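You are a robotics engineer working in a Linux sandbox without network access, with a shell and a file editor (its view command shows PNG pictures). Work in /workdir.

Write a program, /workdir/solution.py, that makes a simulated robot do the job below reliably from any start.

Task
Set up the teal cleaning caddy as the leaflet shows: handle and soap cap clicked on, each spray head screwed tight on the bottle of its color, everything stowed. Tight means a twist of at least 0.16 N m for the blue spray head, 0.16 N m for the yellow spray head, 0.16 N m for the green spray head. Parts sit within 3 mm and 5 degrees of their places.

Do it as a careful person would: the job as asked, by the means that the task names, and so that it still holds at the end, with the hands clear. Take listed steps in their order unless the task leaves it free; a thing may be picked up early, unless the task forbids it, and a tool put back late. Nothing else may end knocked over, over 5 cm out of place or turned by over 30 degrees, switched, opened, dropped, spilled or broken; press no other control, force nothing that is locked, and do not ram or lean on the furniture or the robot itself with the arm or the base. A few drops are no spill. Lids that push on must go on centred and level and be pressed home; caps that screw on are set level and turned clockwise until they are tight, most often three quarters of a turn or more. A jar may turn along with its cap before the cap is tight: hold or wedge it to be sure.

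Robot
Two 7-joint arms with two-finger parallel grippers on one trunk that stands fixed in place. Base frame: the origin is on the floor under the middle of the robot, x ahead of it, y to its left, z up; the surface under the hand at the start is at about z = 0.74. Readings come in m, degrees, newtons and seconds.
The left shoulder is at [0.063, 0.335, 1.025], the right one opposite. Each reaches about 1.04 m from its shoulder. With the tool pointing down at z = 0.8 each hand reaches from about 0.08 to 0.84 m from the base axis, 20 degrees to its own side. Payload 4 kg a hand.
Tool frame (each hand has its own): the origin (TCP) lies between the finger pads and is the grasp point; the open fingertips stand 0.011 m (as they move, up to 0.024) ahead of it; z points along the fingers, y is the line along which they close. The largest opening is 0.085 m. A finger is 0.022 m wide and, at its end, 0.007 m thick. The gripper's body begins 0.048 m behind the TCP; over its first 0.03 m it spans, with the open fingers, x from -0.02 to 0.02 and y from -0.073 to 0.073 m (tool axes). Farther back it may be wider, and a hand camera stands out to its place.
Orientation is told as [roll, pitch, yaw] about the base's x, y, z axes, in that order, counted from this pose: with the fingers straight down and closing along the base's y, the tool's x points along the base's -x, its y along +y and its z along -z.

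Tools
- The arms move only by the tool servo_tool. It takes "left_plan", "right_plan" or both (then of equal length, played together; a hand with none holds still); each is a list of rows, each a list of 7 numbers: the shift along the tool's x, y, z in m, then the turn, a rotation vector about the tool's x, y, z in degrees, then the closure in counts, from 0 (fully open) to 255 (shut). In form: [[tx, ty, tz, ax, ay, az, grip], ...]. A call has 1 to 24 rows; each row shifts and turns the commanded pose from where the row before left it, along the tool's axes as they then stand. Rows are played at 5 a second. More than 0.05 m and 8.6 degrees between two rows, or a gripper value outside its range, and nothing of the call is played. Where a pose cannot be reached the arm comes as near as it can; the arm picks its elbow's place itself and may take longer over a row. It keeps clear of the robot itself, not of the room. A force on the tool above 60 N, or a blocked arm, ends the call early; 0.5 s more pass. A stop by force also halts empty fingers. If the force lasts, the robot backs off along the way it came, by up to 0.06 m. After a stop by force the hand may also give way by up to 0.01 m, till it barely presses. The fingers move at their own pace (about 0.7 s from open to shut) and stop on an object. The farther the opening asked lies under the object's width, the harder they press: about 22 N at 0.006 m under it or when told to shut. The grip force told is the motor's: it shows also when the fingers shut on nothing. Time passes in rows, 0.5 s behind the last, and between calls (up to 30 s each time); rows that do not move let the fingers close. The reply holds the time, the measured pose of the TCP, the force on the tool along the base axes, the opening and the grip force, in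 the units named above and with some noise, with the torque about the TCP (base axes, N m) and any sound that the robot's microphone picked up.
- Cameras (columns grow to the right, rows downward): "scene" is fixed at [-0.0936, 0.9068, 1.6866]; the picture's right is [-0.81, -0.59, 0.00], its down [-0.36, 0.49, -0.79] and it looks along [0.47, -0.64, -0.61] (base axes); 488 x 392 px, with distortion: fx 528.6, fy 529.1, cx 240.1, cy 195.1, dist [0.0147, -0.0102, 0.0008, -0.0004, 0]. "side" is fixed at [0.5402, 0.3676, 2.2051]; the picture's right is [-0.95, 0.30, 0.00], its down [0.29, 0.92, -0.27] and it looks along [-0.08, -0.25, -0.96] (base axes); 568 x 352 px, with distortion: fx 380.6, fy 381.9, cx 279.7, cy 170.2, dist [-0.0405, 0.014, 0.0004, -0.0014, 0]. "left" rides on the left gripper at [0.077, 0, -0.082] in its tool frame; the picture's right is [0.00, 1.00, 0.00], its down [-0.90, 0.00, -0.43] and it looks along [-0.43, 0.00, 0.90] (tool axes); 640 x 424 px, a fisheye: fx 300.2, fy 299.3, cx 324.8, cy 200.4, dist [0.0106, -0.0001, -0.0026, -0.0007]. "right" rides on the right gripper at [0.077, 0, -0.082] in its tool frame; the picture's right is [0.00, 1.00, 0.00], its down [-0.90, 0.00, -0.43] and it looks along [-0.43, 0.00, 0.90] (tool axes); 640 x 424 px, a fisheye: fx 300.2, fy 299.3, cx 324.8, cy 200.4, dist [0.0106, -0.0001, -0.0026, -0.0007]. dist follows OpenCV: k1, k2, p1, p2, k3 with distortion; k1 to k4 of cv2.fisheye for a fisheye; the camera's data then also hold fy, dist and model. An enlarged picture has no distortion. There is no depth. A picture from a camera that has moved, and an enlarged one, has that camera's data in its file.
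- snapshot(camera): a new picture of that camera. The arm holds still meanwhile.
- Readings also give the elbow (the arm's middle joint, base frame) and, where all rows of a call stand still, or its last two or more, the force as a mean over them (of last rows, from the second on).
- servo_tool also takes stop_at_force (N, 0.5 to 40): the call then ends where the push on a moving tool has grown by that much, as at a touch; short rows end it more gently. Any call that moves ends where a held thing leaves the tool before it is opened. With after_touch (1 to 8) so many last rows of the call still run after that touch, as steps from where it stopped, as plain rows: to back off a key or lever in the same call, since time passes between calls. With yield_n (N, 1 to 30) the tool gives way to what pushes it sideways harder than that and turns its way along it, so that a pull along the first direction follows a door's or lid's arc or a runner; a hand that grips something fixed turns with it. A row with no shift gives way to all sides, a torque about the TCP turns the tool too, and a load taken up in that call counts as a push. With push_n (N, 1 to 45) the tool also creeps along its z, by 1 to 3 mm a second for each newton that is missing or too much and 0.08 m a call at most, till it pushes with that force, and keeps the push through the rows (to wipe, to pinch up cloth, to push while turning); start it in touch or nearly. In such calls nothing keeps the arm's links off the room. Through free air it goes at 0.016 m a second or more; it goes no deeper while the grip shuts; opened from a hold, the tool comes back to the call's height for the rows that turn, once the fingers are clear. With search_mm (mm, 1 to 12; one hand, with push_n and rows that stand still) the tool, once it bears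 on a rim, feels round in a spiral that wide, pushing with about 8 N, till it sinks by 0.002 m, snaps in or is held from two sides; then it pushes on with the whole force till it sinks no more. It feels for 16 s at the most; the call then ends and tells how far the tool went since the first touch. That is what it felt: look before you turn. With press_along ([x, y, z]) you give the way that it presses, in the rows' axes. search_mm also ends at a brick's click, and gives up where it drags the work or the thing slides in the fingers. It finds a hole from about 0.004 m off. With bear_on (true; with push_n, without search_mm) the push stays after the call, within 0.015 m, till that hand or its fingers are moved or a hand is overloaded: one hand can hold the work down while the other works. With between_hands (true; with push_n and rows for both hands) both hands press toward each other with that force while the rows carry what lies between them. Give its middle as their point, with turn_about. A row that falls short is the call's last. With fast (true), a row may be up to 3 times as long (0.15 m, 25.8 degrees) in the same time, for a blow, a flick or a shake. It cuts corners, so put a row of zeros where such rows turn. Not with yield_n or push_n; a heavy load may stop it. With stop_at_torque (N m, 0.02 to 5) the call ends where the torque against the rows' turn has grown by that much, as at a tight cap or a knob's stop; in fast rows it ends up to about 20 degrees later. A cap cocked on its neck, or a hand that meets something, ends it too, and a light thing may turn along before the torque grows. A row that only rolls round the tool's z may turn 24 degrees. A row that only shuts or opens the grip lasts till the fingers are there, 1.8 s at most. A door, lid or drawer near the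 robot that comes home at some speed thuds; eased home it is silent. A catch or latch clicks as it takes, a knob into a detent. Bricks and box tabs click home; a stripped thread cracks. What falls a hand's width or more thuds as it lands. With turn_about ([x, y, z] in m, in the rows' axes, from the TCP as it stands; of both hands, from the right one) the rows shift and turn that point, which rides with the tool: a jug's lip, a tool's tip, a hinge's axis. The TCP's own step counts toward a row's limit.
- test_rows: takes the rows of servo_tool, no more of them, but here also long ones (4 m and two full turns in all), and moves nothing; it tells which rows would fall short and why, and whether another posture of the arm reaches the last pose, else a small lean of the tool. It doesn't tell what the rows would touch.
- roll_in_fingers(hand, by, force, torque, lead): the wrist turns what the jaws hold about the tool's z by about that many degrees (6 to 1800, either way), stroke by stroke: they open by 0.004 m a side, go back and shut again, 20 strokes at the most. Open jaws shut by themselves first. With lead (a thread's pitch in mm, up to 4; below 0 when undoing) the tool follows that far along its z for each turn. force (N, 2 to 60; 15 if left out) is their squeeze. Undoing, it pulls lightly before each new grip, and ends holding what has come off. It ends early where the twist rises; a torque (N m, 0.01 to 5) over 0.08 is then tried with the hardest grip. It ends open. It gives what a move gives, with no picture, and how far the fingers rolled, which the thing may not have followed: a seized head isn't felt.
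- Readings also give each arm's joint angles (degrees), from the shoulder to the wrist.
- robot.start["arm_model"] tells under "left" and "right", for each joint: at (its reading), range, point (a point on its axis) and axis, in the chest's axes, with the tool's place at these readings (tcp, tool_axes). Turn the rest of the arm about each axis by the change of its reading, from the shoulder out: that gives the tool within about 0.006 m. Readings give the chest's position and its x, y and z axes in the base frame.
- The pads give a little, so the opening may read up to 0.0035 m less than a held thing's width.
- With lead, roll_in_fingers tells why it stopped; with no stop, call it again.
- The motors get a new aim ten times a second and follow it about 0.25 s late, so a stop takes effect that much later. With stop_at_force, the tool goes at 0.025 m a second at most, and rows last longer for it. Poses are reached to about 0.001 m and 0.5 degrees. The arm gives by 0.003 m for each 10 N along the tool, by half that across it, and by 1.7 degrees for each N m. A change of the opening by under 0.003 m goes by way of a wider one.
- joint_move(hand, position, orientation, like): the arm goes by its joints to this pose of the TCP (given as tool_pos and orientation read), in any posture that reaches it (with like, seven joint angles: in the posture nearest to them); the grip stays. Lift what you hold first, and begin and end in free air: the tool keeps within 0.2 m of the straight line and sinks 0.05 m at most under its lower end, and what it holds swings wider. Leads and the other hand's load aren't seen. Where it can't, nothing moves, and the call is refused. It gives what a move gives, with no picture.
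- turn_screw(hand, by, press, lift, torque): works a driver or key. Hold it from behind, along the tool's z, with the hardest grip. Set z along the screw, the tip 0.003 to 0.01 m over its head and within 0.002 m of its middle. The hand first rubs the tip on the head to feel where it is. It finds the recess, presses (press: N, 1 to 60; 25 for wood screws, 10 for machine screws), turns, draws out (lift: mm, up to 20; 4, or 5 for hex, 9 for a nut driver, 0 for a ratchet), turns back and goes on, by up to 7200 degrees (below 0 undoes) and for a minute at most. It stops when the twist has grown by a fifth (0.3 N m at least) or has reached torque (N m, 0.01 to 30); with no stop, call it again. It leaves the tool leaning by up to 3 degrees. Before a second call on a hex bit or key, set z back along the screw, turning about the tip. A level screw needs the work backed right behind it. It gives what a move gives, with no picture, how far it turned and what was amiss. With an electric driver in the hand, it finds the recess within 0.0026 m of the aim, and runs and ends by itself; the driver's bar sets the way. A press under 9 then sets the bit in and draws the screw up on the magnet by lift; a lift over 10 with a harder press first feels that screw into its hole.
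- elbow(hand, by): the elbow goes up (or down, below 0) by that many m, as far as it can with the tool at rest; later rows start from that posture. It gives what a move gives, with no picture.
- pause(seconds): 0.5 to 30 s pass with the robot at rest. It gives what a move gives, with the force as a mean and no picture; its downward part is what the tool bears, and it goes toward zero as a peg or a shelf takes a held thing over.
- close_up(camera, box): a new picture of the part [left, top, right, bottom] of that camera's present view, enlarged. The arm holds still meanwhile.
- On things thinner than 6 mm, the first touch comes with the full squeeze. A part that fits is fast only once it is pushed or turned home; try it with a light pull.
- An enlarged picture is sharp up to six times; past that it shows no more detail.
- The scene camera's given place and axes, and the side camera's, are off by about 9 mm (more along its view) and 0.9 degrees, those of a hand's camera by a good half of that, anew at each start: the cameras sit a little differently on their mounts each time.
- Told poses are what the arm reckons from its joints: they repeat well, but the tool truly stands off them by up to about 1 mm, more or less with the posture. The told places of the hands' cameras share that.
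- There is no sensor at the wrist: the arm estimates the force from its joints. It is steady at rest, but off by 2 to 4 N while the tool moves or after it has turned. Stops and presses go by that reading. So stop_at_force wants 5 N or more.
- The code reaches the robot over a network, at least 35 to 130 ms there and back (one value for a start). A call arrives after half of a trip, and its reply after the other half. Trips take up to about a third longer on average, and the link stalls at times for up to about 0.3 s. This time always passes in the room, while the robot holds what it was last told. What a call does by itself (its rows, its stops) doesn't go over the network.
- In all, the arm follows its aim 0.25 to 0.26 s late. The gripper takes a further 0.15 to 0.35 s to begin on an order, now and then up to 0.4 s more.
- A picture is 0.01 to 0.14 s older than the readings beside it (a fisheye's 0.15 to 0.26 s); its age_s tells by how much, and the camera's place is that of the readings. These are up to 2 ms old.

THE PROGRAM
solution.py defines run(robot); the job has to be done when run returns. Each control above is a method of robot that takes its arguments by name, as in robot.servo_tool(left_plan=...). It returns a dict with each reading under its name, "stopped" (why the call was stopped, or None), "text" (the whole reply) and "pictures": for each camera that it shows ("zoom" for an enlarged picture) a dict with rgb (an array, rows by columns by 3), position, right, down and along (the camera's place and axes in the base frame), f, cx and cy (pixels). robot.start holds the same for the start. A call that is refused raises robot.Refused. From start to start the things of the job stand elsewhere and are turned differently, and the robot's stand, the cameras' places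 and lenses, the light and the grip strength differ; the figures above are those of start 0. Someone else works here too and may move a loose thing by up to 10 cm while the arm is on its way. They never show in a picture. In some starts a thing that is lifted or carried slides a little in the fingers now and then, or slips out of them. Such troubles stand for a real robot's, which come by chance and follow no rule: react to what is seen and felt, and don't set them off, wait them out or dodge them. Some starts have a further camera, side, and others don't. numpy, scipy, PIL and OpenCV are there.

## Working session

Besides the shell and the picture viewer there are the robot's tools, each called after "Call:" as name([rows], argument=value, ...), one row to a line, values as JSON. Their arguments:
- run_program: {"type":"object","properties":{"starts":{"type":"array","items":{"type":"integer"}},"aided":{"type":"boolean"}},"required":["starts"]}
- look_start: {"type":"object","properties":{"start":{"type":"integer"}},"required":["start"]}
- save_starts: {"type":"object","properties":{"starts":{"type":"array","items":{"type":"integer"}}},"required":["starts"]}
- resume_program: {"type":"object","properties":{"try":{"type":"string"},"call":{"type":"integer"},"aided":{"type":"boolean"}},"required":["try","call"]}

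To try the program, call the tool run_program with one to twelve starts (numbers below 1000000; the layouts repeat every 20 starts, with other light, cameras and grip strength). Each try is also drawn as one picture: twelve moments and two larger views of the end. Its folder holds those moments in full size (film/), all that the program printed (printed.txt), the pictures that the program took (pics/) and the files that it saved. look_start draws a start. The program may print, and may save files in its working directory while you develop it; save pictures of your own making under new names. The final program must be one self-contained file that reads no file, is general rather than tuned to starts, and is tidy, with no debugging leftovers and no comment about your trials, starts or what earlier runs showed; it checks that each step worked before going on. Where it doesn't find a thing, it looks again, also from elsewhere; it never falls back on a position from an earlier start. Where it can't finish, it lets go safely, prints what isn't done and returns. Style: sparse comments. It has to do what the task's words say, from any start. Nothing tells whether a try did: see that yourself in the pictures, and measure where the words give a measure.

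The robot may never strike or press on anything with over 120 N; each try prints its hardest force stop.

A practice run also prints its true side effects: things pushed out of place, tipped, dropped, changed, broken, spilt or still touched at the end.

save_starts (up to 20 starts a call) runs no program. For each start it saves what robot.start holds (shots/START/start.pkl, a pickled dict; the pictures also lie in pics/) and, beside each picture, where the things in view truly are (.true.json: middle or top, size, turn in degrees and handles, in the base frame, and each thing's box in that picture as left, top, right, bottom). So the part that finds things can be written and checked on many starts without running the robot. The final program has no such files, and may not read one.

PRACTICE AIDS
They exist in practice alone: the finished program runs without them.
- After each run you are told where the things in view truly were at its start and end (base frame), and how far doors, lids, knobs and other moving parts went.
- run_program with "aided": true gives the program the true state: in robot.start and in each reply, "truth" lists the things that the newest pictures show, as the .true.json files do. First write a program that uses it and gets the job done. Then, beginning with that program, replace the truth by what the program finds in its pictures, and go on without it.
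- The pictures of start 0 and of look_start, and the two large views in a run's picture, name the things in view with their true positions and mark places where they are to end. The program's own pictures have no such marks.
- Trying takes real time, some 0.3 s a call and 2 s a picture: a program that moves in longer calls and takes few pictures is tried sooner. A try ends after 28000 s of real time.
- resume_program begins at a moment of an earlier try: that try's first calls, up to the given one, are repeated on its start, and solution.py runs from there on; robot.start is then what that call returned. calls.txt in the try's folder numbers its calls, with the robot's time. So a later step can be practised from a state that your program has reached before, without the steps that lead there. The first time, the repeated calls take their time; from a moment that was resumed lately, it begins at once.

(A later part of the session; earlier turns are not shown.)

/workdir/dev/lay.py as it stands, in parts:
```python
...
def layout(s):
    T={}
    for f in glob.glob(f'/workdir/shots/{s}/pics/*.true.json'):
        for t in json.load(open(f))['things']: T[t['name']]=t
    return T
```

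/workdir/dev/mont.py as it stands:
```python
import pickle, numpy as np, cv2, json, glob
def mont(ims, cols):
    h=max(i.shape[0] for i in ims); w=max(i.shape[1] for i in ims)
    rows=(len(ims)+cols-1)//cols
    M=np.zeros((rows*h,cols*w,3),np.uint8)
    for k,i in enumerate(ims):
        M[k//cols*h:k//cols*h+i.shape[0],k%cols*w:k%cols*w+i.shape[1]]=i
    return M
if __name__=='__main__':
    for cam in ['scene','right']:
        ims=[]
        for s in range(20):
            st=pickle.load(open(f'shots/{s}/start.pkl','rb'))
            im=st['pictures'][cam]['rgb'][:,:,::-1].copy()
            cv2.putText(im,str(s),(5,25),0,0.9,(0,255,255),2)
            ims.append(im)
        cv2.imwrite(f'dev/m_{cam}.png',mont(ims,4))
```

```bash
cd /workdir && cat src/e_scene.py; cat src/z_debug.py
```

```text
# ---------------------------------------------------------------- what is known of the table

PARTS = ("handle", *[f"{c} {part}" for part in ("bottle", "head") for c in COLOURS], "dryer box", "eraser", "soap",
         "soap cap", "bag roll", "brush")
SEARCH_ORDER = ("caddy", "handle", *[f"{c} {part}" for part in ("head", "bottle") for c in COLOURS], "dryer box",
                "soap", "bag roll", "brush", "leaflet", "eraser", "soap cap")
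CLICKING = ("handle", "soap cap")
THREAD_PITCH, THREAD_DEPTH = 0.003, 0.006
FOUND, THERE = {"soap cap": 0.45}, {"caddy": 0.42}


def usual_stance(name):
    return frame(UP * (TABLE + {"head": 0.12, "handle": 0.006}.get(kind(name), 0)))


def around(spot, reach):
    return spot[0] - reach, spot[0] + reach, spot[1] - reach, spot[1] + reach


def likeliest(thing):
    """Of the poses that look alike, the one that is likeliest or easiest to handle."""
    pose, middle = thing.pose, thing.middle
    if thing.name == "eraser" and pose[:3, 2] @ (-0.5, 0, 1) < 0 or thing.name == "soap cap" and thing.tilt > 150:
        pose = pose @ turned(np.eye(4), (180, 0, 0), thing.shape.middle)
    lean, _ = lean_and_yaw(pose)
    if norm(lean) < 3:
        return turned(pose, -lean, middle)
    return pose if thing.shape.repeat else pose @ spin(bearing_of(pose[2]))


class Scene:
    """Seats hold, for each part that is in its place, its host and its pose on that. Parts that have
    clicked or are screwed tight are fast. Of lost things the place isn't known."""

    def __init__(self, views):
        self.table = find_table(views)
        (near, right), (far, left) = self.table.shape.corners[:, :2].min(0), self.table.shape.corners[:, :2].max(0)
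        self.area = near, far, right, left
        walls = [block((-500, 1500), (1000 * right - 200, 1000 * right - 80), (0, 2000)),
                 block((1000 * far + 20, 1000 * far + 200), 1500, (0, 2000))]
        self.walls = Thing("walls", np.eye(4), Shape(*[Piece("any", w, True) for w in walls], spacing=0.5))
        self.things = {name: Thing(name, np.eye(4)) for name in SHAPES}
        self.seats, self.racked, self.fast, self.lost = {}, {}, set(), set(SHAPES)
        for view in views:
            self.bound(view)

    def bound(self, view):
        view.off_table = ~view.covered(self.table)
        return view

    def others(self, *but):
        gone = [thing for name in self.lost for thing in (self.things[name], *self.riders(self.things[name]))]
        return [thing for thing in self.things.values() if thing not in (*but, *gone)]

    def obstacles(self, *but):
        return self.others(*but) + [self.walls]

    def riders(self, host):
        direct = [self.things[name] for name, (on, _) in self.seats.items() if on is host]
        return direct + [rider for thing in direct for rider in self.riders(thing)]

    def seat(self, thing, host, seat):
        self.seats[thing.name] = host, seat
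        self.shift(thing, host.pose @ seat)

    def shift(self, thing, pose):
        """Moves a thing with all that sits on it."""
        for rider in self.riders(thing):
            rider.pose = pose @ inv(thing.pose) @ rider.pose
        thing.pose = pose
        if thing.name in self.seats:
            host = self.seats[thing.name][0]
            self.seats[thing.name] = host, inv(host.pose) @ pose

    def add_racks(self):
        """Places the stand and the holder by the parts that they hold."""
        heads = [thing for thing in self.others() if kind(thing.name) == "head"]
        racks = {"holder": ([self.things["handle"]], raised(self.things["handle"].pose, -0.006))}
        if len(heads) > 1:
            middle, along = np.mean([head.place for head in heads], axis=0), heads[-1].place - heads[0].place
            racks["stand"] = heads, frame((*middle[:2], TABLE), (0, 0, bearing_of(along) + 90))
        for name, (parts, pose) in racks.items():
            self.things[name].pose = pose
            self.lost.discard(name)
            self.racked.update({part.name: (self.things[name], inv(part.pose) @ pose) for part in parts})

    def note(self, thing, pose):
        """Takes in where a thing was found, and whether that is its place."""
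        name = thing.name
        self.lost.discard(name)
        self.seats.pop(name, None)
        self.shift(thing, pose)
        if name in self.racked and thing.tilt < 1 and abs(thing.place[2] - usual_stance(name)[2, 3]) < 0.003:
            rack, beneath = self.racked[name]
            rack.pose = pose @ beneath
        if name in PARTS:
            place, screws = place_of(name), kind(name) == "head"
            off = inv(self.things[place.host].pose @ place.seat) @ pose
            (x, y, height), yaw = off[:3, 3], bearing_of(off[:, 0]) * bool(thing.shape.repeat)
            square = thing.shape.repeat != 180 or abs(off[1, 0]) < 0.12
            if np.hypot(x, y) < 0.005 and -0.01 < height < (0.008 if name in CLICKING else 0.005) and thing.tilt < 6 and square:
                self.seat(thing, self.things[place.host], place.seat @ frame((x, y, height * screws), (0, 0, yaw)))
            if name not in self.seats or height > 0.0025 - THREAD_DEPTH * screws:
                self.fast.discard(name)

    def seek(self, name, area, views, anyhow=False):
        """Seeks a thing that stands as usual; with anyhow, also where it was, in its place, or fallen."""
        thing = self.things[name]
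        self.lost.add(name)
        others, finds = self.others(), []
        if anyhow and name in PARTS:
            place = place_of(name)
            for pose in (thing.pose, self.things[place.host].pose @ place.seat)[thing.tilt > 1:]:
                twin = Thing(name, pose)
                adjust(views, {twin: resting(twin)}, others)
                finds.append((twin, support(twin, views, others)[0] + 0.06))
        if max((score for _, score in finds), default=0) < 0.55:
            finds.append(search(name, usual_stance(name), area, views, others))
            if anyhow and name in PARTS:
                fallen, score = search_fallen(name, area, views, others)
                finds.append((fallen and Thing(name, likeliest(fallen)), score - 0.05))
        found, score = max(finds, key=lambda find: find[1])
        if score >= FOUND.get(name, 0.36):
            self.note(thing, found.pose)
        return name not in self.lost

    def measure(self, thing, views, least=0.4):
        """Measures a thing where it was last seen. Gives its support, and on how many points."""
        twin, others = Thing(thing.name, thing.pose), self.others(thing)
        adjust(views, {twin: resting(twin)}, others)
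        score, count = support(twin, views, others)
        if score >= least:
            self.shift(thing, twin.pose)
        return score, count

    def review(self, views, loads):
        """Measures all that shows. What ought to show and doesn't is lost; what sits badly isn't in place."""
        for thing in self.others(*loads):
            if thing.name == "caddy" or thing.name in PARTS and not self.riders(thing):
                score, count = self.measure(thing, views)
                if count > 100 and score < 0.22:
                    self.lost.add(thing.name)
                elif count > 100 and thing.name in self.seats:
                    twin, others = Thing(thing.name, thing.pose), self.others(thing)
                    adjust(views, {twin: unbound(twin)}, others)
                    if support(twin, views, others)[0] > max(score + 0.12, 0.45):
                        self.note(thing, twin.pose)

    def clearings(self, thing):
        """Poses in which a thing may be left on the table, each with a cost: best standing, else lying
        with its top toward the robot."""
        near, far, right, left = self.area
        others = self.others(thing)
        taken = cKDTree(np.concatenate([carry(other.pose, other.shape.skin)[:, :2] for other in others]))
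        leans = [(90, 0, 0), (-90, 0, 0)] + [(0, 90, 0), (0, 0, 0)] * (kind(thing.name) not in ("head", "handle"))
        goals = []
        for side in (-0.3, 0, 0.3):
            spots = np.array(list(itertools.product(np.arange(near + 0.08, far - 0.1, 0.02), side + np.arange(-0.14, 0.15, 0.02))))
            free = np.minimum(taken.query(spots)[0], np.minimum(spots[:, 1] - right, left - spots[:, 1]))
            costs = 25 * np.maximum(thing.shape.radius + 0.05 - free, 0) + 4 * abs(spots[:, 0] - 0.5)
            for lean, yaw in itertools.product(leans, range(0, 360, 20)):
                pose = frame((*spots[costs.argmin()], 0), (0, 0, yaw)) @ frame(turn=lean) @ frame(-thing.shape.middle)
                pose = raised(pose, TABLE - carry(pose, thing.shape.corners)[:, 2].min())
                if clearance(carry(raised(pose, 0.01), thing.shape.skin), others, 0.008) >= 0.008:
                    goals.append((costs.min() + any(lean) * (6 + 3 * pose[0, 2]), pose))
        return goals


# ======== development only ========
import copy, pickle, time, traceback, base64
LOG = open('log.txt', 'w')
np.set_printoptions(suppress=True, linewidth=200, precision=1)
TRUE={'caddy':'cleaning caddy','leaflet':'leaflet','handle':'caddy handle','dryer box':'dryer sheet box','soap':'soap bottle','bag roll':'trash bag roll','eraser':'eraser pad','brush':'scrub brush','soap cap':'soap cap','stand':'drying stand','holder':'slotted holder'}
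for _c in COLOURS: TRUE[_c+' head']=_c+' spray head'; TRUE[_c+' bottle']=_c+' spray bottle'
class Spy:
    def __init__(s, robot, n=0):
        s.r, s.start, s.Refused, s.n, s.t, s.last = robot, robot.start, robot.Refused, n, 0, robot.start
        s.truth = {t['name']: t for t in robot.start.get('truth', [])}; s.looks = []; s.held = []; s.now = dict(s.truth)
    def __getattr__(s, name):
        def call(**kw):
            try: rep = getattr(s.r, name)(**kw)
            except s.Refused as e:
                log('REFUSED', name, str(e)[:200]); raise
            s.n += 1; s.t = rep.get('time_s', s.t)
            if 'left_tool_pos' in rep: s.last = rep
            if name == 'snapshot':
                s.now = {t['name']: t for t in rep.get('truth', [])}
                held = [TRUE[h.load.name] for h in JOB.hands if h.load]
                for k, t in s.now.items():
                    o = s.truth.get(k)
                    if o and k not in held and k not in s.held and (norm(np.subtract(o['centre'], t['centre'])) > 0.004 or abs(o['tilt'] - t['tilt']) > 4):
                        log('  TRUTH', k, 'moved', 1000 * np.subtract(t['centre'], o['centre']), 'yaw', round(wrap(t['yaw'] - o['yaw'])), 'tilt', t['tilt'])
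                s.truth.update(s.now); s.held = held
            if rep.get('stopped'): log('  stopped:', str(rep['stopped']).replace('the force on the tool changed by as much as was asked','touch').split('; the commanded')[0][:170])
            if rep.get('heard'): log('  heard:', rep['heard'])
            return rep
        return call
SPY = JOB = None
def log(*a): print('%4d %5.0f' % (SPY.n, SPY.t), *a, file=LOG, flush=True)
def err(thing):
    t = getattr(SPY, 'now', SPY.truth).get(TRUE.get(thing.name))
    if not t: return ''
    rp = thing.shape.repeat
    return 'err %s yaw %.1f tilt %.1f/%s' % (1000 * (thing.middle - t['centre']), (bearing_of(thing.pose[:, 0]) - t['yaw'] + rp / 2) % rp - rp / 2 if rp else 0, thing.tilt, t['tilt'])
def show(a):
    if isinstance(a, (Thing, Hand)): return a.name
    if isinstance(a, (float, np.floating)): return '%.4g' % a
    if isinstance(a, np.ndarray): return str(1000 * a[:3, 3]) if a.shape == (4, 4) else '~'
    if isinstance(a, Plan): return '%s pitch %.0f w %.0f open %.0f roll %.0f' % (a.hand.name, angle_between(a.tool[:3, 2], -UP), 1000 * a.width, 1000 * a.opening, a.hand.posture(a.tool)[2])
    if isinstance(a, tuple) and len(a) < 4: return '(' + ' '.join(map(show, a)) + ')'
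    return str(a) if isinstance(a, (str, int, bool, np.bool_, np.integer, type(None))) else '~'
def trace(owner, name, before=False, extra=None, args=True):
    d = owner if isinstance(owner, dict) else owner.__dict__
    if name not in d: return
    f = d[name]
    def g(*a, **k):
        words = ' '.join(w for w in map(show, a) if w != '~') if args else ''
        if before: log(name.upper(), words)
        was = {id(x): x.pose.copy() for x in a if isinstance(x, Thing)}
        if isinstance(a[-1], Hand) or len(a) > 1 and isinstance(a[1], Hand): was['grasp'] = a[1].grasp.copy()
        r = f(*a, **k)
        if not before: log(' ', name, words, '->', show(r), extra(a, was) if extra else '')
        return r
    owner.__setitem__(name, g) if isinstance(owner, dict) else setattr(owner, name, g)
def moved(a, was):
    t = a[1]; d = inv(was[id(t)]) @ t.pose
    return 'by %s %.1f %s' % (1000 * (t.place - was[id(t)][:3, 3]), turn_of(d)[2], err(t))
def slid(a, was):
    h = a[1]; d = inv(h.grasp) @ was['grasp']
    return '%s base %s turn %s %s' % (h.load.name, 1000 * (inv(h.grasp)[:3, 3] - inv(was['grasp'])[:3, 3]), turn_of(d), err(h.load)) if h.load else ''
def state(h): return 'lag %s w %.1f/%.0f F %s' % (1000 * (h.pose[:3, 3] - h.aim[:3, 3]), 1000 * h.width, h.squeeze, np.array(SPY.last[h.name + '_contact_force']))
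def dump():
    sc = JOB.scene
    return dict(n=SPY.n, hands=[{k: (v.name if isinstance(v, Thing) else v) for k, v in h.__dict__.items() if k not in ('robot', 'held')} for h in JOB.hands],
                job={k: (v.name if isinstance(v, Hand) else copy.deepcopy(v)) for k, v in JOB.__dict__.items() if k not in ('robot', 'scene', 'hands', 'views', 'survey')},
                things=sc and {k: t.pose.copy() for k, t in sc.things.items()}, seats=sc and {k: (h.name, s) for k, (h, s) in sc.seats.items()},
                table=sc and sc.table.shape.corners, truth=getattr(SPY, 'now', SPY.truth))
_look = Hand.look
def look(h):
    v = _look(h); SPY.looks.append(dict(dump(), hand=h.name, lens={k: x for k, x in v.lens.items() if k != 'rgb'})); return v
Hand.look = look
STEPS = []
for _n in ('fit', 'tighten'):
    if _n in Job.__dict__:
        def _w(self, *a, _f=Job.__dict__[_n], _n=_n):
            STEPS.append(((_n, *map(show, a)), dump())); pickle.dump((STEPS, SPY.looks), open('state.pkl', 'wb')); return _f(self, *a)
        setattr(Job, _n, _w)
for _n in ('fit', 'tighten', 'park', 'recover', 'find', 'set_aside', 'check', 'release'): trace(Job, _n, True)
trace(Job, 'inspect', extra=slid); trace(Job, 'check_load', extra=lambda a, w: err(a[1].load)); trace(Scene, 'measure', extra=moved)
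trace(Scene, 'seek', extra=lambda a, w: err(a[0].things[a[1]]) if a[1] in a[0].things else '')
trace(globals(), 'search'); trace(globals(), 'plan_move'); trace(globals(), 'plan_turning')
for _n in ('feel', 'press', 'jaws'): trace(Hand, _n, extra=lambda a, w: state(a[0]))
trace(Job, 'stroke', extra=lambda a, w: 'z %.1f ' % (1000 * a[1].load.place[2]) + state(a[1]) if a[1].load else '')
trace(Job, 'travel', extra=lambda a, w: str(np.array(a[1].joints).round()))
_init = Trouble.__init__
def _trouble(s, *a): log('TROUBLE', *a); Exception.__init__(s, *a)
Trouble.__init__ = _trouble
RESUME = globals().get('RESUME')
def restore(st, robot):
    job = Job.__new__(Job); job.robot = robot; job.hands = []
    slab = Thing('table', frame(UP * TABLE), Shape(Piece('any', 1000 * st['table'], True), spacing=0.03))
    ft = globals()['find_table']; globals()['find_table'] = lambda v: slab
    sc = job.scene = Scene([]); globals()['find_table'] = ft
    sc.things = {k: Thing(k, p) for k, p in st['things'].items()}; sc.seats = {k: (sc.things[h], s) for k, (h, s) in st['seats'].items()}
    for d in st['hands']:
        h = Hand.__new__(Hand); h.__dict__.update(d); h.robot = robot; h.held = None; h.load = h.load and sc.things[h.load]; job.hands.append(h)
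    job.fast = set(); job.__dict__.update(st['job']); job.busy = next((h for h in job.hands if h.name == job.busy), None)
    return job
_jinit = Job.__init__
def _ji(self, robot):
    global JOB
    JOB = self
    if RESUME:
        self.__dict__.update(restore(pickle.loads(base64.b64decode(RESUME)), robot).__dict__); self.survey = lambda: None
    else: _jinit(self, robot)
Job.__init__ = _ji
_dump = dump
def dump():
    d = _dump(); d['job'].pop('survey', None); return d
_run = run
def run(robot):
    global SPY
    SPY = Spy(robot, pickle.loads(base64.b64decode(RESUME))['n'] if RESUME else 0); t0 = time.process_time()
    try: _run(SPY)
    except Exception: log('CRASH', traceback.format_exc()); print('CRASH')
    log('END cpu %.0f' % (time.process_time() - t0)); pickle.dump((STEPS, SPY.looks), open('state.pkl', 'wb'))
```

```bash
cd /workdir && cat src/f_job.py
```

```text
# ---------------------------------------------------------------- the job

STATIONS = ((0.38, 0.38, 1.13, 130, 0), (0.62, 0.2, 1.13, 130, 12), (0.6, 0.3, 1.12, 20, 0))
NUDGES = [np.zeros(3)] + [0.0018 * spin(bearing)[:3, 0] for bearing in (90, 270, 30, 210, 150, 330)]
LIGHT_PUSH, FIRM_PUSH, TWIST = 10, 40, 0.18
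MOST_TRIES = 7


class Missing(Trouble):
    def __init__(self, thing):
        super().__init__(f"the {thing.name} isn't where it was")
        self.thing = thing


class Job:
    def __init__(self, robot):
        self.robot, self.scene = robot, None
        self.hands = [Hand(robot, name) for name in ("left", "right")]
        self.busy, self.faint, self.checked = None, set(), False

    # ---- getting about

    def partner(self, hand):
        return self.hands[hand is self.hands[0]]

    def obstacles(self, hand):
        return self.scene.obstacles(hand.load) + [self.partner(hand).body]

    def travel(self, hand, goal):
        hand.follow(plan_route(hand, hand.within_reach(goal), self.obstacles(hand)))

    def park(self, hand):
        goal = hand.station(0.42, 0.52 if hand.side > 0 else max(self.scene.area[2] + 0.07, -0.52), 1.15, 0)
        self.travel(hand, goal)
        if abs(hand.joints[2]) > 30:
            hand.swing(goal)
        if hand is self.busy:
            self.busy = None

    def call_on(self, hand):
        if self.busy and (self.busy is not hand or abs(hand.joints[2]) > 60):
            self.park(self.busy)
        self.busy = hand

    # ---- looking

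    def look(self, hand):
        return self.scene.bound(hand.look())

    def survey(self):
        views = []
        for hand in self.hands:
            own, way = [View(self.robot.start["pictures"][hand.name], hand)], np.copysign(1, hand.roll)
            for x, y, z, roll, pitch in STATIONS:
                hand.swing(hand.station(x, hand.side * y, z, way * roll, pitch))
                own.append(hand.look())
            find_mount(own)
            views += own
        scene = self.scene = Scene(views)
        caddy = scene.things["caddy"]
        for hand in self.hands:
            hand.swing(hand.station(0.42, 0.45 * hand.side, 1.15, 0))
        for name in SEARCH_ORDER:
            if not scene.seek(name, scene.area, views):
                views += self.look_all_over()
                scene.seek(name, scene.area, views, anyhow=True)
            if name == "caddy" and name not in scene.lost:
                adjust(views, {caddy: resting(caddy)}, [], (3, 2, 2), self.hands)
                scene.seek(name, around(caddy.place, 0.015), views)
            if name == "green head":
                scene.add_racks()

    def look_around(self, spot, count):
        """Views of a spot on the table from different sides, taken by a hand that is free."""
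        target, things, taken, views = np.r_[spot[:2], TABLE + 0.04], self.scene.obstacles(), [], []
        marker = Thing("soap cap", frame(target))
        screens = [thing for thing in things if thing.name != "caddy"]

        def further(choice):
            free = room(choice[1], FULL_OPENING, things, (0,), 0.05)
            return crowding(free - 0.038) + 2 * hidden(choice[1], marker, marker.pose, screens), choice

        for _ in range(count):
            options = []
            for hand, away, bearing in itertools.product(self.hands, (0.16, 0.26, 0.4, 0.55), range(0, 360, 15)):
                tool = facing(target, away, 1.14, bearing)
                alike = sum(max(0, 1 - abs(wrap(bearing - other)) / 80) for other in taken)
                cost = strain(hand, tool, 0) + 3 * away + 4 * alike + 0.7 * (hand is not self.busy) + 4 * bool(hand.load)
                options.append((cost, (hand, tool, bearing)))
            _, choice = cheapest(options, further)
            if not choice:
                raise Trouble("no way to get a look")
            hand, tool, bearing = choice
            self.call_on(hand)
            self.travel(hand, tool)
            taken.append(bearing)
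            views.append(self.look(hand))
        return views

    def look_all_over(self):
        return [view for y in (-0.38, 0, 0.38) for view in self.look_around(np.array([0.55, y]), 2)]

    def find(self, thing):
        """Seeks a thing that isn't where it was, and all else that has moved: nearby first, then all over."""
        scene, spot, given_up = self.scene, thing.middle, self.scene.lost - {thing.name}
        scene.lost.add(thing.name)
        views = self.look_around(spot, 3)
        scene.review(views, [hand.load for hand in self.hands])
        for area in (around(spot, 0.22), scene.area):
            sought = [scene.things[name] for name in SEARCH_ORDER if name in scene.lost - given_up]
            if sought and area is scene.area:
                views += self.look_all_over()
            for other in sought:
                if scene.seek(other.name, area, views, anyhow=True) and other.tilt > 1:
                    scene.seek(other.name, around(other.middle, 0.1), self.look_around(other.middle, 4), anyhow=True)
        if norm(thing.middle - spot) < 0.003:
            self.faint.add(thing.name)

    def confirm(self, thing, view):
        """Measures a thing, and makes sure that it is about where it was thought to be."""
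        before, least = thing.middle, THERE.get(thing.name, 0.3) * (0.6 if thing.name in self.faint else 1)
        if self.scene.measure(thing, [view], least)[0] < least:
            raise Missing(thing)
        if norm(thing.middle - before) > 0.008:
            raise Trouble(f"the {thing.name} has moved")

    def inspect(self, hand):
        """Shows the load to the other hand's camera, and measures how it sits in the fingers."""
        watcher, load = self.partner(hand), hand.load
        upright = frame((0.48, 0.05 * hand.side, 0.96 - load.shape.corners[:, 2].min()))
        tools = [pose @ spin(turn) @ hand.grasp for turn in range(0, 360, 5) for pose in (upright, raised(upright, -0.03))]
        tools.append(hand.station(0.48, 0.05 * hand.side, 1.12, 30))
        self.call_on(hand)
        self.travel(hand, min(tools, key=lambda tool: strain(hand, tool, 0) - 8 * abs(tool[1, 1]) + 12 * (tool is tools[-1])))
        self.travel(watcher, facing(load.middle, 0.32, load.middle[2] + 0.1, 90 * hand.side))
        hand.held, across, fingers = self.look(hand), watcher.look(), hand.body
        self.park(watcher)
        self.check_load(hand)
        adjust([across], {fingers: (hand.pose, (0.0015,) * 3 + (0.01,) * 3)}, [load], (4, 2, 2))
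        across.tool = hand.pose @ inv(fingers.pose) @ across.tool
        pose, score = fit_held(load, hand.pads, [hand.held, across], [hand.body])
        if score > 0.25:
            load.pose, hand.grasp = pose, inv(pose) @ hand.pose
        return score

    def check_load(self, hand, view=None):
        if hand.lost_load():
            raise Trouble(f"the {hand.load.name} slipped out")
        if view and has_slid(hand.held, view, hand.load, self.scene.others(hand.load)):
            raise Trouble(f"the {hand.load.name} has slid")

    # ---- taking and putting

    def take(self, thing, plan):
        if not plan:
            raise Trouble(f"no way to take the {thing.name}")
        hand, grasp, back = plan.hand, inv(thing.pose) @ plan.tool, hover_over(thing, plan.tool)
        self.call_on(hand)
        hand.closure = closure_for(plan.opening)
        self.travel(hand, backed(plan.tool, back))
        self.confirm(thing, self.look(hand))
        hand.play([hand.within_reach(backed(thing.pose @ grasp, back))])
        if hand.feel(thing.pose @ grasp, 10):
            raise Missing(thing)
        hand.follow([thing.pose @ grasp])
        self.confirm(thing, self.look(hand))
        if gap(thing.pose @ grasp, hand.aim)[0] > 0.0015:
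            hand.move(thing.pose @ grasp)
        hand.pinch(plan.width, 12) if thing.name == "dryer box" else hand.jaws(0)
        if abs(hand.width - plan.width) > 0.004:
            raise Missing(thing)
        off = carry(inv(hand.pose), (thing.pose @ grasp)[:3, 3]) * (1, 0, 1)
        hand.load, hand.grasp, self.checked = thing, plan.grasp @ frame(-off), False
        thing.pose = hand.pose @ inv(hand.grasp)
        self.scene.seats.pop(thing.name, None)
        self.scene.racked.pop(thing.name, None)
        return hand

    def pick_up(self, thing):
        """Takes a thing so that it can go to its place, or else so that it can be set down better."""
        scene, place = self.scene, place_of(thing.name)
        others = scene.obstacles(thing)
        lift = max(0.02, lift_for(carry(thing.pose, thing.shape.skin), others) + 0.008)
        _, plan = plan_move(self.hands, thing, seatings(thing, scene.things[place.host]), place.entry, lift, others)
        hand = self.take(thing, plan or plan_move(self.hands, thing, scene.clearings(thing), HOVER, lift, others)[1])
        hand.held = self.look(hand)
        hand.move(raised(hand.aim, lift))
        return hand

    def goal_for(self, hand, goals, entry):
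        options = reachings(hand, hand.grasp, goals, entry)
        return best_goal(options, hand.load, hand.grasp, hand.width, self.scene.obstacles(hand.load))[1]

    def let_go(self, hand):
        thing, hand.load, hand.grasp = hand.load, None, DOWN
        hand.jaws(hand.width + 0.007)
        hand.move(hand.within_reach(backed(hand.aim, hover_over(thing, hand.aim))))

    def release(self, hand, host, seat):
        """Lets go of the load, which sits on the host, and looks whether it stays there."""
        thing, scene = hand.load, self.scene
        scene.seat(thing, host, seat)
        self.let_go(hand)
        view = self.look(hand)
        scene.measure(scene.things["caddy"], [view])
        for bottle in scene.riders(scene.things["caddy"]):
            if kind(bottle.name) == "bottle" and bottle is not thing and not scene.riders(bottle):
                scene.measure(bottle, [view], 0.45)
        score, count = scene.measure(thing, [view])
        if count > 40 and score < 0.25:
            raise Missing(thing)

    def set_aside(self, hand):
        thing, goal = hand.load, self.goal_for(hand, self.scene.clearings(hand.load), HOVER)
        if goal is None:
            raise Trouble(f"no room to set the {thing.name} down")
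        self.call_on(hand)
        self.travel(hand, raised(goal @ hand.grasp, HOVER))
        self.lower(hand)
        self.find(thing)

    def lower(self, hand):
        """Lowers the load until it touches, and leaves it there."""
        hand.feel(raised(hand.aim, TABLE - 0.008 - carry(hand.load.pose, hand.load.shape.corners)[:, 2].min()))
        hand.play([hand.pose])
        self.let_go(hand)

    def put(self, hand, host, seat, entry):
        thing, scene, screws = hand.load, self.scene, kind(hand.load.name) == "head"
        over, near = ((0.006, 0, entry + 0.012), UP * 0.016) if screws else (UP * (entry + HOVER), UP * (entry + 0.006))
        inside = 0.0065 if screws else min(0.015, entry - 0.0025)

        def tool_at(stop):
            return host.pose @ seat @ frame(stop) @ hand.grasp

        def aim_at(stop):
            view = self.look(hand)
            self.confirm(scene.things["caddy"], view)
            if host.name != "caddy":
                scene.measure(host, [view])
            self.check_load(hand, view)
            hand.move(hand.within_reach(tool_at(stop)))

        self.call_on(hand)
        self.travel(hand, tool_at(over))
        aim_at(over)
        if hand.feel(tool_at(near)) and gap(hand.pose, tool_at(near))[0] > 0.01 * screws:
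            raise Trouble(f"the {thing.name} met something")
        hand.follow([hand.aim])
        aim_at(near)
        for nudge in NUDGES:
            home = frame(host.pose[:3, :3] @ nudge) @ tool_at((0, 0, 0))
            if nudge.any():
                hand.follow([raised(hand.pose, 0.004), raised(home, hand.height_over(home) + 0.004)])
            hand.feel(raised(home, -0.003))
            if hand.height_over(home) < inside:
                break
        else:
            if not screws:  # a head may have caught its thread, and would lift the bottle
                raise Trouble(f"the {thing.name} didn't go in")
        if thing.name in CLICKING:
            self.press_home(hand, home)
        hand.play([raised(home, hand.height_over(home))])
        self.release(hand, host, seat if thing.shape.repeat else place_of(thing.name).seat)

    def press_home(self, hand, home):
        for force in (10, 20, 32):
            if "snap" not in hand.sounds:
                hand.press(raised(home, hand.height_over(home)), force)
        if "snap" in hand.sounds:
            self.scene.fast.add(hand.load.name)

    # ---- the steps

    def fit(self, name):
        scene, place = self.scene, place_of(name)
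        thing, host = scene.things[name], scene.things[place.host]
        hand = next((hand for hand in self.hands if hand.load is thing), None)
        in_doubt = hand or thing.tilt > 5
        hand = hand or self.pick_up(thing)
        if in_doubt:
            self.inspect(hand)
        goal = self.goal_for(hand, seatings(thing, host), place.entry)
        if goal is None:
            self.set_aside(hand)
        else:
            self.put(hand, host, inv(host.pose) @ goal, place.entry)

    def click(self, name):
        """Presses a part that sits in its place. One that bears the hardest push without sinking is home."""
        scene, thing = self.scene, self.scene.things[name]
        host, seat = scene.seats[name]
        hand = self.take(thing, plan_move(self.hands, thing, seatings(thing, host), 0, 0, scene.obstacles(thing))[1])
        self.press_home(hand, hand.aim)
        hand.play([hand.pose])
        scene.fast.add(name)
        self.release(hand, host, seat)

    def stroke(self, hand, axis, start, end, force, **options):
        """Turns the head about the axis, bearing down on it. Tells whether the twist stopped it."""
        turns = np.linspace(start, end, int(abs(end - start) / (15 if options.get("fast") else 3)) + 2)
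        sinking = THREAD_PITCH / 360 * (0 < force < FIRM_PUSH)
        poses = [hand.pressing(raised(axis, sinking * (turn - start)) @ spin(turn) @ hand.grasp, force) for turn in turns]
        if gap(hand.aim, poses[0])[0] > 0.001:
            poses = glide(hand.aim, poses[0], stride=0.008) + poses
        stopped = hand.play(poses + poses[-1:], **options)
        self.check_load(hand)
        return "torque" in (stopped or "")

    def tighten(self, name):
        """Works the head like a ratchet: pressed down, the bottle stands; lifted, it turns back with the head.
        The head is tight when it has sunk by the thread's depth and bears the twist."""
        scene, place = self.scene, place_of(name)
        head, bottle = scene.things[name], scene.things[place.host]
        plan, (low, high) = plan_turning(self.hands, head, bottle, scene.obstacles(head))[1] or (None, (0, 0))
        hand, touch = self.take(head, plan), (bottle.pose @ place.seat)[2, 3]
        well = scene.things["caddy"].pose @ place_of(bottle.name).seat
        last = np.clip(0, low, max(low, high - 45))

        def turn(end, force=0, rise=0.0, **options):
            axis = raised(bottle.pose, head.place[2] - bottle.place[2] + rise) @ spin(-90)
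            return self.stroke(hand, axis, nozzle_turn(head, bottle), end, force, **options)

        def wind_to(end):
            height = head.place[2]
            scene.shift(bottle, well)
            turn(end, rise=0.004, fast=True)
            head.pose = raised(head.pose, height - head.place[2])

        turn(high, fast=True)
        owed, push, tight = 840, FIRM_PUSH, False
        for _ in range(40):
            depth, now = touch - head.place[2], nozzle_turn(head, bottle)
            if owed <= 0:
                wind_to(min(high, last + 45))
                turn(nozzle_turn(head, bottle), push)
                tight = turn(last, push, stop_at_torque=TWIST) and depth > 0.8 * THREAD_DEPTH
                owed, push = 150, push + 2
                if tight or push > FIRM_PUSH + 8:
                    break
            elif now - low < min(45, (high - low) / 2):
                wind_to(high)
            else:
                end = max(low, now - max(owed, 30))
                turn(end, LIGHT_PUSH if owed > 400 and depth < THREAD_DEPTH / 2 else push, fast=True)
                owed -= now - end + 1
        turn(last, FIRM_PUSH, fast=True)
        turn(last)
        if tight:
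            scene.fast.add(name)
        self.release(hand, bottle, raised(place.seat, max(head.place[2] - touch, -THREAD_DEPTH)) @ spin(last - 90))

    def check(self, name):
        """Looks the finished caddy over from all sides."""
        self.scene.review(self.look_around(self.scene.things[name].place, 4), [])
        self.checked = True

    def search_for(self, name):
        self.find(self.scene.things[name])

    def steps_left(self):
        scene = self.scene
        for name in ("caddy", *PARTS):
            if name in scene.lost:
                yield self.search_for, name
            elif name == "caddy":
                continue
            elif name not in scene.seats:
                yield self.fit, name
            elif name not in scene.fast and (name in CLICKING or kind(name) == "head"):
                yield self.click if name in CLICKING else self.tighten, name
        if not self.checked:
            yield self.check, "caddy"

    def can_begin(self, step, name):
        if step in (self.search_for, self.check):
            return True
        host = place_of(name).host
        return not {"caddy", host} & self.scene.lost and (host == "caddy" or host in self.scene.seats)

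    def recover(self, step, trouble):
        """Gets the hand free, and seeks what has gone missing."""
        hand = self.busy
        if hand:
            hand.aim, thing = hand.pose, hand.load
            if thing and (hand.lost_load() or step != self.fit):
                hand.load, hand.grasp, trouble = None, DOWN, Missing(thing)
            if hand.load:
                points = np.r_[carry(thing.pose, thing.shape.skin), carry(hand.pose, hand_skin(hand.width))]
                hand.move(hand.within_reach(raised(hand.pose, lift_for(points, self.obstacles(hand), 0.015))))
            else:
                if hand.squeeze > 3:
                    hand.jaws(hand.width + 0.012)
                if room(hand.pose, hand.width, self.obstacles(hand), (0,), 0.06) < 0.06:
                    hand.move(hand.within_reach(backed(hand.pose, 0.06)))
        if isinstance(trouble, Missing):
            self.find(trouble.thing)

    def empty_hands(self, but=None):
        for hand in self.hands:
            if hand.load and hand.load.name != but:
                with contextlib.suppress(Trouble):
                    self.set_aside(hand)
                if hand.load:
                    self.lower(hand)

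    def work(self):
        tries = collections.Counter()

        def open_to(step):
            return tries[step] < (3 if step[0] in (self.search_for, self.tighten) else MOST_TRIES) and self.can_begin(*step)

        while step := next(filter(open_to, self.steps_left()), None):
            tries[step] += 1
            try:
                self.empty_hands(but=step[1])
                step[0](step[1])
            except Trouble as trouble:
                with contextlib.suppress(Trouble):
                    self.recover(step[0], trouble)
            for hand in self.hands:
                if "pop" in hand.sounds:
                    self.scene.fast -= set(CLICKING)
                hand.sounds = ""

    def run(self):
        try:
            self.survey()
            self.work()
            self.empty_hands()
            for hand in self.hands:
                self.park(hand)
        except Trouble as trouble:
            print(f"Stopped: {trouble}.")
        left = [name for _, name in self.steps_left() if name != "caddy"] if self.scene else PARTS
        print(f"Not done: {', '.join(left)}." if left else "The caddy is set up.")


def run(robot):
    Job(robot).run()
```

```bash
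cd /workdir && cat dev/p1.py dev/lay.py dev/ed.py dev/lg.sh dev/resume.py dev/x2.py dev/v2.py dev/f1.py build.sh
```

```text
from off import *
np.set_printoptions(linewidth=200,suppress=True)
def setup(s):
    st=pickle.load(open(f'/workdir/shots/{s}/start.pkl','rb')); rb=types.SimpleNamespace(start=st)
    return [Hand(rb,n) for n in('left','right')],true_things(layout(s))
def put_hand(h,pose,width,load=None,grasp=DOWN):
    h.pose=h.aim=pose; h.width=width; h.closure=closure_for(width); h.roll=h.posture(pose)[2]; h.load,h.grasp=load,grasp
    if load: load.pose=pose@inv(grasp)
def route(h,goal,others):
    try: path=plan_route(h,h.within_reach(goal),others)
    except Trouble: return None
    body=hand_skin(h.width)
    if h.load: body=np.r_[body,carry(inv(h.grasp),h.load.shape.skin)]
    rolls=[h.posture(p)[2] for p in path]
    return max(carry(p,body)[:,2].min() for p in path),np.abs(np.diff(rolls)).max()
def seated(t,host):
    pl=place_of(t.name); t.pose=host.pose@frame(UP*.1205)@spin(-90) if 'head' in t.name else host.pose@pl.seat
if __name__=='__main__':
  for s in map(int,sys.argv[1:]):
    hands,T=setup(s); out=[]; t0=time.time()
    for n in PARTS:
        if n not in T: out.append(n+' unknown'); continue
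        t=T[n]; pl=place_of(n); host=T[pl.host]; others=[x for x in T.values() if x is not t]
        lift=max(.02,lift_for(carry(t.pose,t.shape.skin),others)+.008); goals=seatings(t,host)
        c,p=plan_move(hands,t,goals,pl.entry,lift,others)
        if not p: out.append('**'+n); seated(t,host); continue
        h=p.hand; pitch=angle_between(p.tool[:3,2],-UP); goal=best_goal(reachings(h,p.grasp,goals,pl.entry),t,p.grasp,p.width,others)[1]
        put_hand(h,h.station(.42,.5*h.side,1.15,0),p.opening); r0=route(h,backed(p.tool,hover_over(t,p.tool)),others+[t])
        put_hand(h,raised(p.tool,lift),p.width,t,p.grasp); r=route(h,raised(goal,pl.entry+(.012 if 'head' in n else HOVER))@p.grasp,others)
        seated(t,host); h.load=None
        if c>1.5 or not r or not r0 or r[0]>0.97 or r[1]>20: out.append('%s %s%.1f p%.0f w%.0f l%.0f %s%s'%(n[0]+kind(n)[:2],h.name[0],c,pitch,p.width*1000,1000*lift,'h%.2f/%.0f'%r if r else 'NOROUTE','' if r0 else ' NOWAY'))
    print(s,'%.0fs'%(time.time()-t0),' | '.join(out),flush=True)
import json,glob,numpy as np
def layout(s):
    T={}
    for f in glob.glob(f'/workdir/shots/{s}/pics/*.true.json'):
        for t in json.load(open(f))['things']: T[t['name']]=t
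    return T
def edit(path):
    global s,P
    P='/workdir/src/'+path; s=open(P).read()
def swap(start,end,new):
    global s
    a=s.index(start); b=s.index(end,a) if end else len(s); s=s[:a]+new+s[b:]; open(P,'w').write(s)
def sub(a,b):
    global s
    assert a in s,a
    s=s.replace(a,b); open(P,'w').write(s)
#!/bin/sh
# lg.sh RUNPREFIX [pattern]: the notable lines of the logs
for d in /workdir/runs/$1*; do echo "== $(basename $d)"; grep -E "${2:-TROUBLE|TRUTH|CRASH|REFUSED|END|FIND|Error}" $d/log.txt | cut -c1-${W:-170} | sed -E 's/ +/ /g' | head -${N:-25}; done
"""resume.py RUN 'step words' [extra files]: builds solution.py that goes on from that step; prints the call"""
import sys,pickle,base64,os
steps,_=pickle.load(open(f'/workdir/runs/{sys.argv[1]}/state.pkl','rb'))
st=[s for k,s in steps if ' '.join(k).startswith(sys.argv[2])][0]
open('/workdir/dev/_r.py','w').write('\nRESUME=%r\n'%base64.b64encode(pickle.dumps(st)))
os.system('sh /workdir/build.sh dev/_r.py src/z_debug.py '+' '.join(sys.argv[3:])); print('call',st['n'])

import random
def _collect(self):
    self.survey(); sc = self.scene; rnd = random.Random(int(1e5 * sc.things['caddy'].place[0]))
    full = sc.things['caddy'].place[1] > 0.035
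    keep = ['handle', 'blue bottle', 'yellow bottle', 'green bottle', 'blue head'] if full else []
    order = keep + [n for n in (PARTS if full else PARTS[::-1]) if n not in keep]
    for name in order:
        if name in keep:
            for k in range(3):
                try:
                    if name not in sc.seats: self.fit(name)
                    if 'head' in name: self.tighten(name)
                    break
                except Trouble as t:
                    try: self.recover(t)
                    except Trouble: break
            continue
        try:
            log('DROPTEST', name)
            thing = sc.things[name]; place = place_of(name); caddy = sc.things['caddy']
            host = Thing(place.host, caddy.pose @ place_of(place.host).seat) if place.host != 'caddy' else caddy
            lift = {"head": 0.108, "handle": 0.04}.get(kind(name), 0.02)
            _, plan = plan_move(self.hands, thing, host, place, lift, sc.obstacles(thing))
            if not plan: continue
            self.take(thing, plan); hand = plan.hand; hand.move(raised(hand.aim, lift))
            high = rnd.random() < 0.4
            globals()['CARRYING'] = (0.955, 1.03) if high else (0.83, 0.865, 0.9, 0.93, 0.96, 1.03)
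            path = plan_route(hand, hand.within_reach(host.pose @ plan.seat @ frame(UP * (place.entry + HOVER)) @ hand.grasp), sc.obstacles(thing) + [self.partner(hand).body])
            k = int(len(path) * rnd.uniform(0.05, 0.75))
            hand.play(path[:k + 1]); hand.closure = closure_for(hand.width + 0.01); hand.play(path[k:k + 5])
            at = thing.middle; log('DROPPED', name, 'high' if high else 'low', 'frac %.2f' % (k / len(path)), 1000 * at, 'lowest', round(1000 * carry(thing.pose, thing.shape.corners)[:, 2].min()))
            hand.load, hand.grasp = None, DOWN; del sc.things[name]; hand.aim = hand.pose
            hand.move(hand.within_reach(raised(hand.pose, 0.07)))
            for v in self.look_around(np.r_[at[:2], TABLE + 0.03], 4): pass
            t = SPY.truth.get(TRUE[name]); log('LANDED', name, 1000 * (np.array(t['centre']) - np.r_[at[:2], TABLE]), 'tilt', t['tilt'])
        except Trouble as t:
            hand = self.busy
            if hand.load: sc.things.pop(hand.load.name, None)
            hand.load, hand.grasp = None, DOWN; hand.jaws(0.06); hand.aim = hand.pose
            try: hand.move(hand.within_reach(raised(hand.pose, 0.07)))
            except Trouble: pass
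Job.run = _collect
"""v2.py RUN:call ... crops of looks (env BOX,K,COLS,RAW)"""
from rv import *
ims=[]; k=float(os.environ.get('K',1)); a,b,c,d=map(int,os.environ.get('BOX','0,0,640,424').split(',')); runs={}
for x in sys.argv[1:]:
    r,n=x.split(':'); r=os.path.basename(glob.glob('/workdir/runs/'+r.replace('_','_start'))[0]); R=runs.setdefault(r,Run(r))
    i=[j for j,l in enumerate(R.looks) if l['n']>=int(n)][0]; v,T,st=R.look(i)
    im=draw(v,[] if os.environ.get('RAW') else list(T.values()),k=2)[2*b:2*d,2*a:2*c]; im=cv2.resize(im,None,fx=k/2,fy=k/2,interpolation=cv2.INTER_AREA)
    cv2.putText(im,'%s:%d'%(r[-3:],st['n']),(3,14),0,0.5,(0,255,255),1); ims.append(im)
cv2.imwrite('/workdir/dev/t.png',mont(ims,int(os.environ.get('COLS',4))))
"""f1.py RUN [names]: tumbled search on the forced drops; others from the truth where upright"""
from rv import *
import re
np.set_printoptions(suppress=True,precision=1,linewidth=200)
def cases(run):
    R=Run(run); L=open(R.dir+'/log.txt').read()
    for a,name,at,b in re.findall(r'(\d+) +\d+ DROPPED (.*?) (?:high|low) frac \S+ \[(.*?)\].*?\n *(\d+) +\d+ LANDED',L,re.S):
        idx=[i for i,l in enumerate(R.looks) if int(a)<l['n']<=int(b)]; looks=[R.look(i) for i in idx]
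        truth={}
        for l in R.looks[:idx[-1]+1]: truth.update(l['truth'])
        t=truth[TRUE[name]]
        if t['centre'][2]>0.7: yield name,np.array(at.split(),float)/1000,[l[0] for l in looks],looks[-1][1],t,truth
if __name__=='__main__':
    run='026_start'+sys.argv[1]; ims=[]
    for name,at,views,T,t,truth in cases(run):
        if sys.argv[2:] and name.split()[-1] not in sys.argv[2:]: continue
        others=[x for k,x in T.items() if k not in TRUE or TRUE[k] not in truth or norm(x.middle-truth[TRUE[k]]['centre'])<0.02 or k=='leaflet']
        t0=time.time(); c=t['centre']; th,sc=search_fallen(name,(c[0]-.2,c[0]+.25,c[1]-.27,c[1]+.2),views,others)
        if th is None: print(name,'none'); continue
        rest=far=0
        print('%-13s %.2f/%.2f/%.2f err %s tilt %.0f/%d  %.0fs'%(name,sc,rest,far,1000*(th.middle-c),th.tilt,t['tilt'],time.time()-t0),flush=True)
        for v in views:
            im=draw(v,[th],k=2); u=(v.project(np.array([c]))[0]*2).astype(int); im=cv2.copyMakeBorder(im,300,300,300,300,0); u=u.clip(0,[1280,848])+300; r=int(np.clip(800*th.shape.radius/norm(v.camera[:3,3]-c),60,290))
            ims.append(cv2.resize(im[u[1]-r:u[1]+r,u[0]-r:u[0]+r],(150,150),interpolation=cv2.INTER_AREA))
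    cv2.imwrite(f'/workdir/dev/f{sys.argv[1]}.png',mont(ims,8))
#!/bin/sh
# build.sh [extra files]: solution.py = src/[a-x]_*.py + extras
cd /workdir; cat src/[a-x]_*.py "$@" > solution.py; python3 -m py_compile solution.py && wc -l solution.py
```

```bash
cd /workdir && cat dev/off.py dev/rv.py; export OMP_NUM_THREADS=1 OPENBLAS_NUM_THREADS=1; cd dev; python3 -c "
from lay import *
T=layout(16)
for k,t in T.items(): print(k,{a:b for a,b in t.items() if a not in('name','box')})
"
```

```text
"""offline helpers"""
import sys,pickle,glob,time,types
sys.path.insert(0,'/workdir/dev')
from mont import mont
from lay import layout
for _f in sorted(glob.glob('/workdir/src/[a-x]_*.py')): exec(compile(open(_f).read(),_f,'exec'))
TRUE={'caddy':'cleaning caddy','leaflet':'leaflet','handle':'caddy handle','dryer box':'dryer sheet box','soap':'soap bottle','bag roll':'trash bag roll','eraser':'eraser pad','brush':'scrub brush','soap cap':'soap cap','stand':'drying stand','holder':'slotted holder'}
for _c in COLOURS: TRUE[_c+' head']=_c+' spray head'; TRUE[_c+' bottle']=_c+' spray bottle'
def true_things(T):
    out={}
    for n,k in TRUE.items():
        if k in T:
            t=T[k]; P=frame([*t['centre'][:2],t['foot_top_z'][0]],(0,0,t['yaw']+(90 if n=='holder' else 0)))
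            if 'head' in n: P=P@frame((0.013,0,0.1))
            out[n]=Thing(n,P)
    return out
def pose_of(r,h):
    P=frame(r[h+'_tool_pos']); P[:3,:3]=Rotation.from_euler('xyz',r[h+'_orientation'],degrees=True).as_matrix(); return P@DOWN
def load(s):
    V,T=pickle.load(open(glob.glob(f'/workdir/runs/01[67]_start{s}/views.pkl')[0],'rb')); T={**layout(s%20),**T}
    H={h:types.SimpleNamespace(name=h,mount=np.eye(4),table=None) for h in('left','right')}; views=[]
    for h,pic,r in V:
        H[h].pose=pose_of(r,h); H[h].width=r[h+'_grip_width']; views.append(View(pic,H[h]))
    return views,true_things(T),H
STARTS=[20,21,22,23,24,25,27,28,29,31,32,36]
def draw(view,things,k=2,span=2,gamma=0.7):
    im=cv2.resize((255*(view.lens['rgb'][:,:,::-1]/255)**gamma).astype(np.uint8),None,fx=k,fy=k,interpolation=cv2.INTER_CUBIC)
    for t in [view.gripper,*things]:
        P,o,w,g=edges(view,t,[x for x in things if x is not t],span)
        for u,oo,ww in zip((view.project(P)+0.5)*k-0.5,o,w):
            cv2.circle(im,tuple(u.round().astype(int)),0 if k<3 else 1,(0,255,0) if ww>0.3 and abs(oo)<0.8 else (0,0,255),-1)
    return im
class Zoom(View):
    def __init__(s,pic,table):
        s.told=np.eye(4); s.told[:3]=np.array([pic[k] for k in("right","down","along","position")]).T
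        h=types.SimpleNamespace(pose=s.told@inv(LENS),width=0.085,mount=np.eye(4),table=np.float32(table)); View.__init__(s,pic,h)
    def project(s,P):
        l=carry(inv(s.told),P); return l[...,:2]/np.maximum(l[...,2:],1e-3)*s.lens['f']+[s.lens['cx'],s.lens['cy']]
def yaw_of(P): return bearing_of(P[:,0])
NEW=[40,42,43,46,47,48,50,53,54,55,56,58]
"""replay of looks: R=Run('019_start2'); v,T,st=R.look(i)"""
from off import *
import os,json
class Run:
    def __init__(s,name):
        s.dir=f'/workdir/runs/{name}'; s.steps,s.looks=pickle.load(open(s.dir+'/state.pkl','rb'))
        s.files=sorted(f for f in glob.glob(s.dir+'/pics/*.png') if not os.path.basename(f).startswith('000') and ('left' in f or 'right' in f))[-len(s.looks):]
    def index(s,n): return [l['n'] for l in s.looks].index(n)
    def look(s,i):
        st=s.looks[i]; h=types.SimpleNamespace(**[h for h in st['hands'] if h['name']==st['hand']][0])
        v=View(dict(st['lens'],rgb=cv2.imread(s.files[i])[:,:,::-1].copy()),h)
        if st['table'] is not None: v.off_table=~v.covered(Thing('table',frame(UP*TABLE),Shape(Piece('any',1000*st['table'],True),spacing=0.03)))
        return v,{k:Thing(k,p.copy()) for k,p in (st['things'] or {}).items()},st
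if __name__=='__main__':
    R=Run(sys.argv[1]); k=float(os.environ.get('K',1)); ims=[]
    for n in sys.argv[2:]:
        v,T,st=R.look(R.index(int(n))); im=draw(v,list(T.values()) if not os.environ.get('RAW') else [],k=2)
        if os.environ.get('BOX'): a,b,c,d=[2*int(x) for x in os.environ['BOX'].split(',')]; im=im[b:d,a:c]
        im=cv2.resize(im,None,fx=k/2,fy=k/2,interpolation=cv2.INTER_AREA) if k!=2 else im.copy()
        cv2.putText(im,n,(3,14),0,0.5,(0,255,255),1); ims.append(im)
    cv2.imwrite('/workdir/dev/t.png',mont(ims,int(os.environ.get('COLS',2))))
cleaning caddy {'centre': [0.582, 0.107, 0.77], 'size': [0.27, 0.18, 0.06], 'yaw': -155.0, 'tilt': 0, 'foot_top_z': [0.74, 0.8]}
blue spray bottle {'centre': [0.849, 0.383, 0.808], 'size': [0.052, 0.052, 0.136], 'yaw': 92.0, 'tilt': 0, 'foot_top_z': [0.74, 0.876]}
yellow spray bottle {'centre': [0.612, 0.3, 0.808], 'size': [0.052, 0.052, 0.136], 'yaw': 70.0, 'tilt': 0, 'foot_top_z': [0.74, 0.876]}
green spray bottle {'centre': [0.449, 0.304, 0.808], 'size': [0.052, 0.052, 0.136], 'yaw': -57.0, 'tilt': 0, 'foot_top_z': [0.74, 0.876]}
dryer sheet box {'centre': [0.743, -0.152, 0.79], 'size': [0.07, 0.03, 0.1], 'yaw': -79.0, 'tilt': 0, 'foot_top_z': [0.74, 0.84]}
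eraser pad {'centre': [0.841, -0.218, 0.787], 'size': [0.024, 0.05, 0.095], 'yaw': 0.0, 'tilt': 0, 'foot_top_z': [0.74, 0.835]}
soap bottle {'centre': [0.465, -0.111, 0.791], 'size': [0.036, 0.036, 0.102], 'yaw': -98.0, 'tilt': 0, 'foot_top_z': [0.74, 0.842]}
trash bag roll {'centre': [0.658, -0.124, 0.787], 'size': [0.034, 0.034, 0.095], 'yaw': 166.0, 'tilt': 0, 'foot_top_z': [0.74, 0.835]}
scrub brush {'centre': [0.555, -0.104, 0.789], 'size': [0.035, 0.035, 0.098], 'yaw': -99.0, 'tilt': 0, 'foot_top_z': [0.74, 0.838]}
caddy handle {'centre': [0.724, -0.35, 0.826], 'size': [0.262, 0.014, 0.161], 'yaw': -22.0, 'tilt': 1, 'foot_top_z': [0.746, 0.907]}
blue spray head {'centre': [0.531, 0.434, 0.84], 'size': [0.08, 0.034, 0.161], 'yaw': -91.0, 'tilt': 0, 'foot_top_z': [0.76, 0.921]}
yellow spray head {'centre': [0.616, 0.432, 0.84], 'size': [0.08, 0.034, 0.161], 'yaw': -91.0, 'tilt': 0, 'foot_top_z': [0.76, 0.921]}
green spray head {'centre': [0.701, 0.43, 0.84], 'size': [0.08, 0.034, 0.161], 'yaw': -91.0, 'tilt': 0, 'foot_top_z': [0.76, 0.921]}
soap cap {'centre': [0.583, -0.167, 0.75], 'size': [0.026, 0.026, 0.02], 'yaw': -137.0, 'tilt': 0, 'foot_top_z': [0.74, 0.76]}
drying stand {'centre': [0.616, 0.419, 0.8], 'size': [0.09, 0.25, 0.12], 'yaw': -91.0, 'tilt': 0, 'foot_top_z': [0.74, 0.86]}
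```

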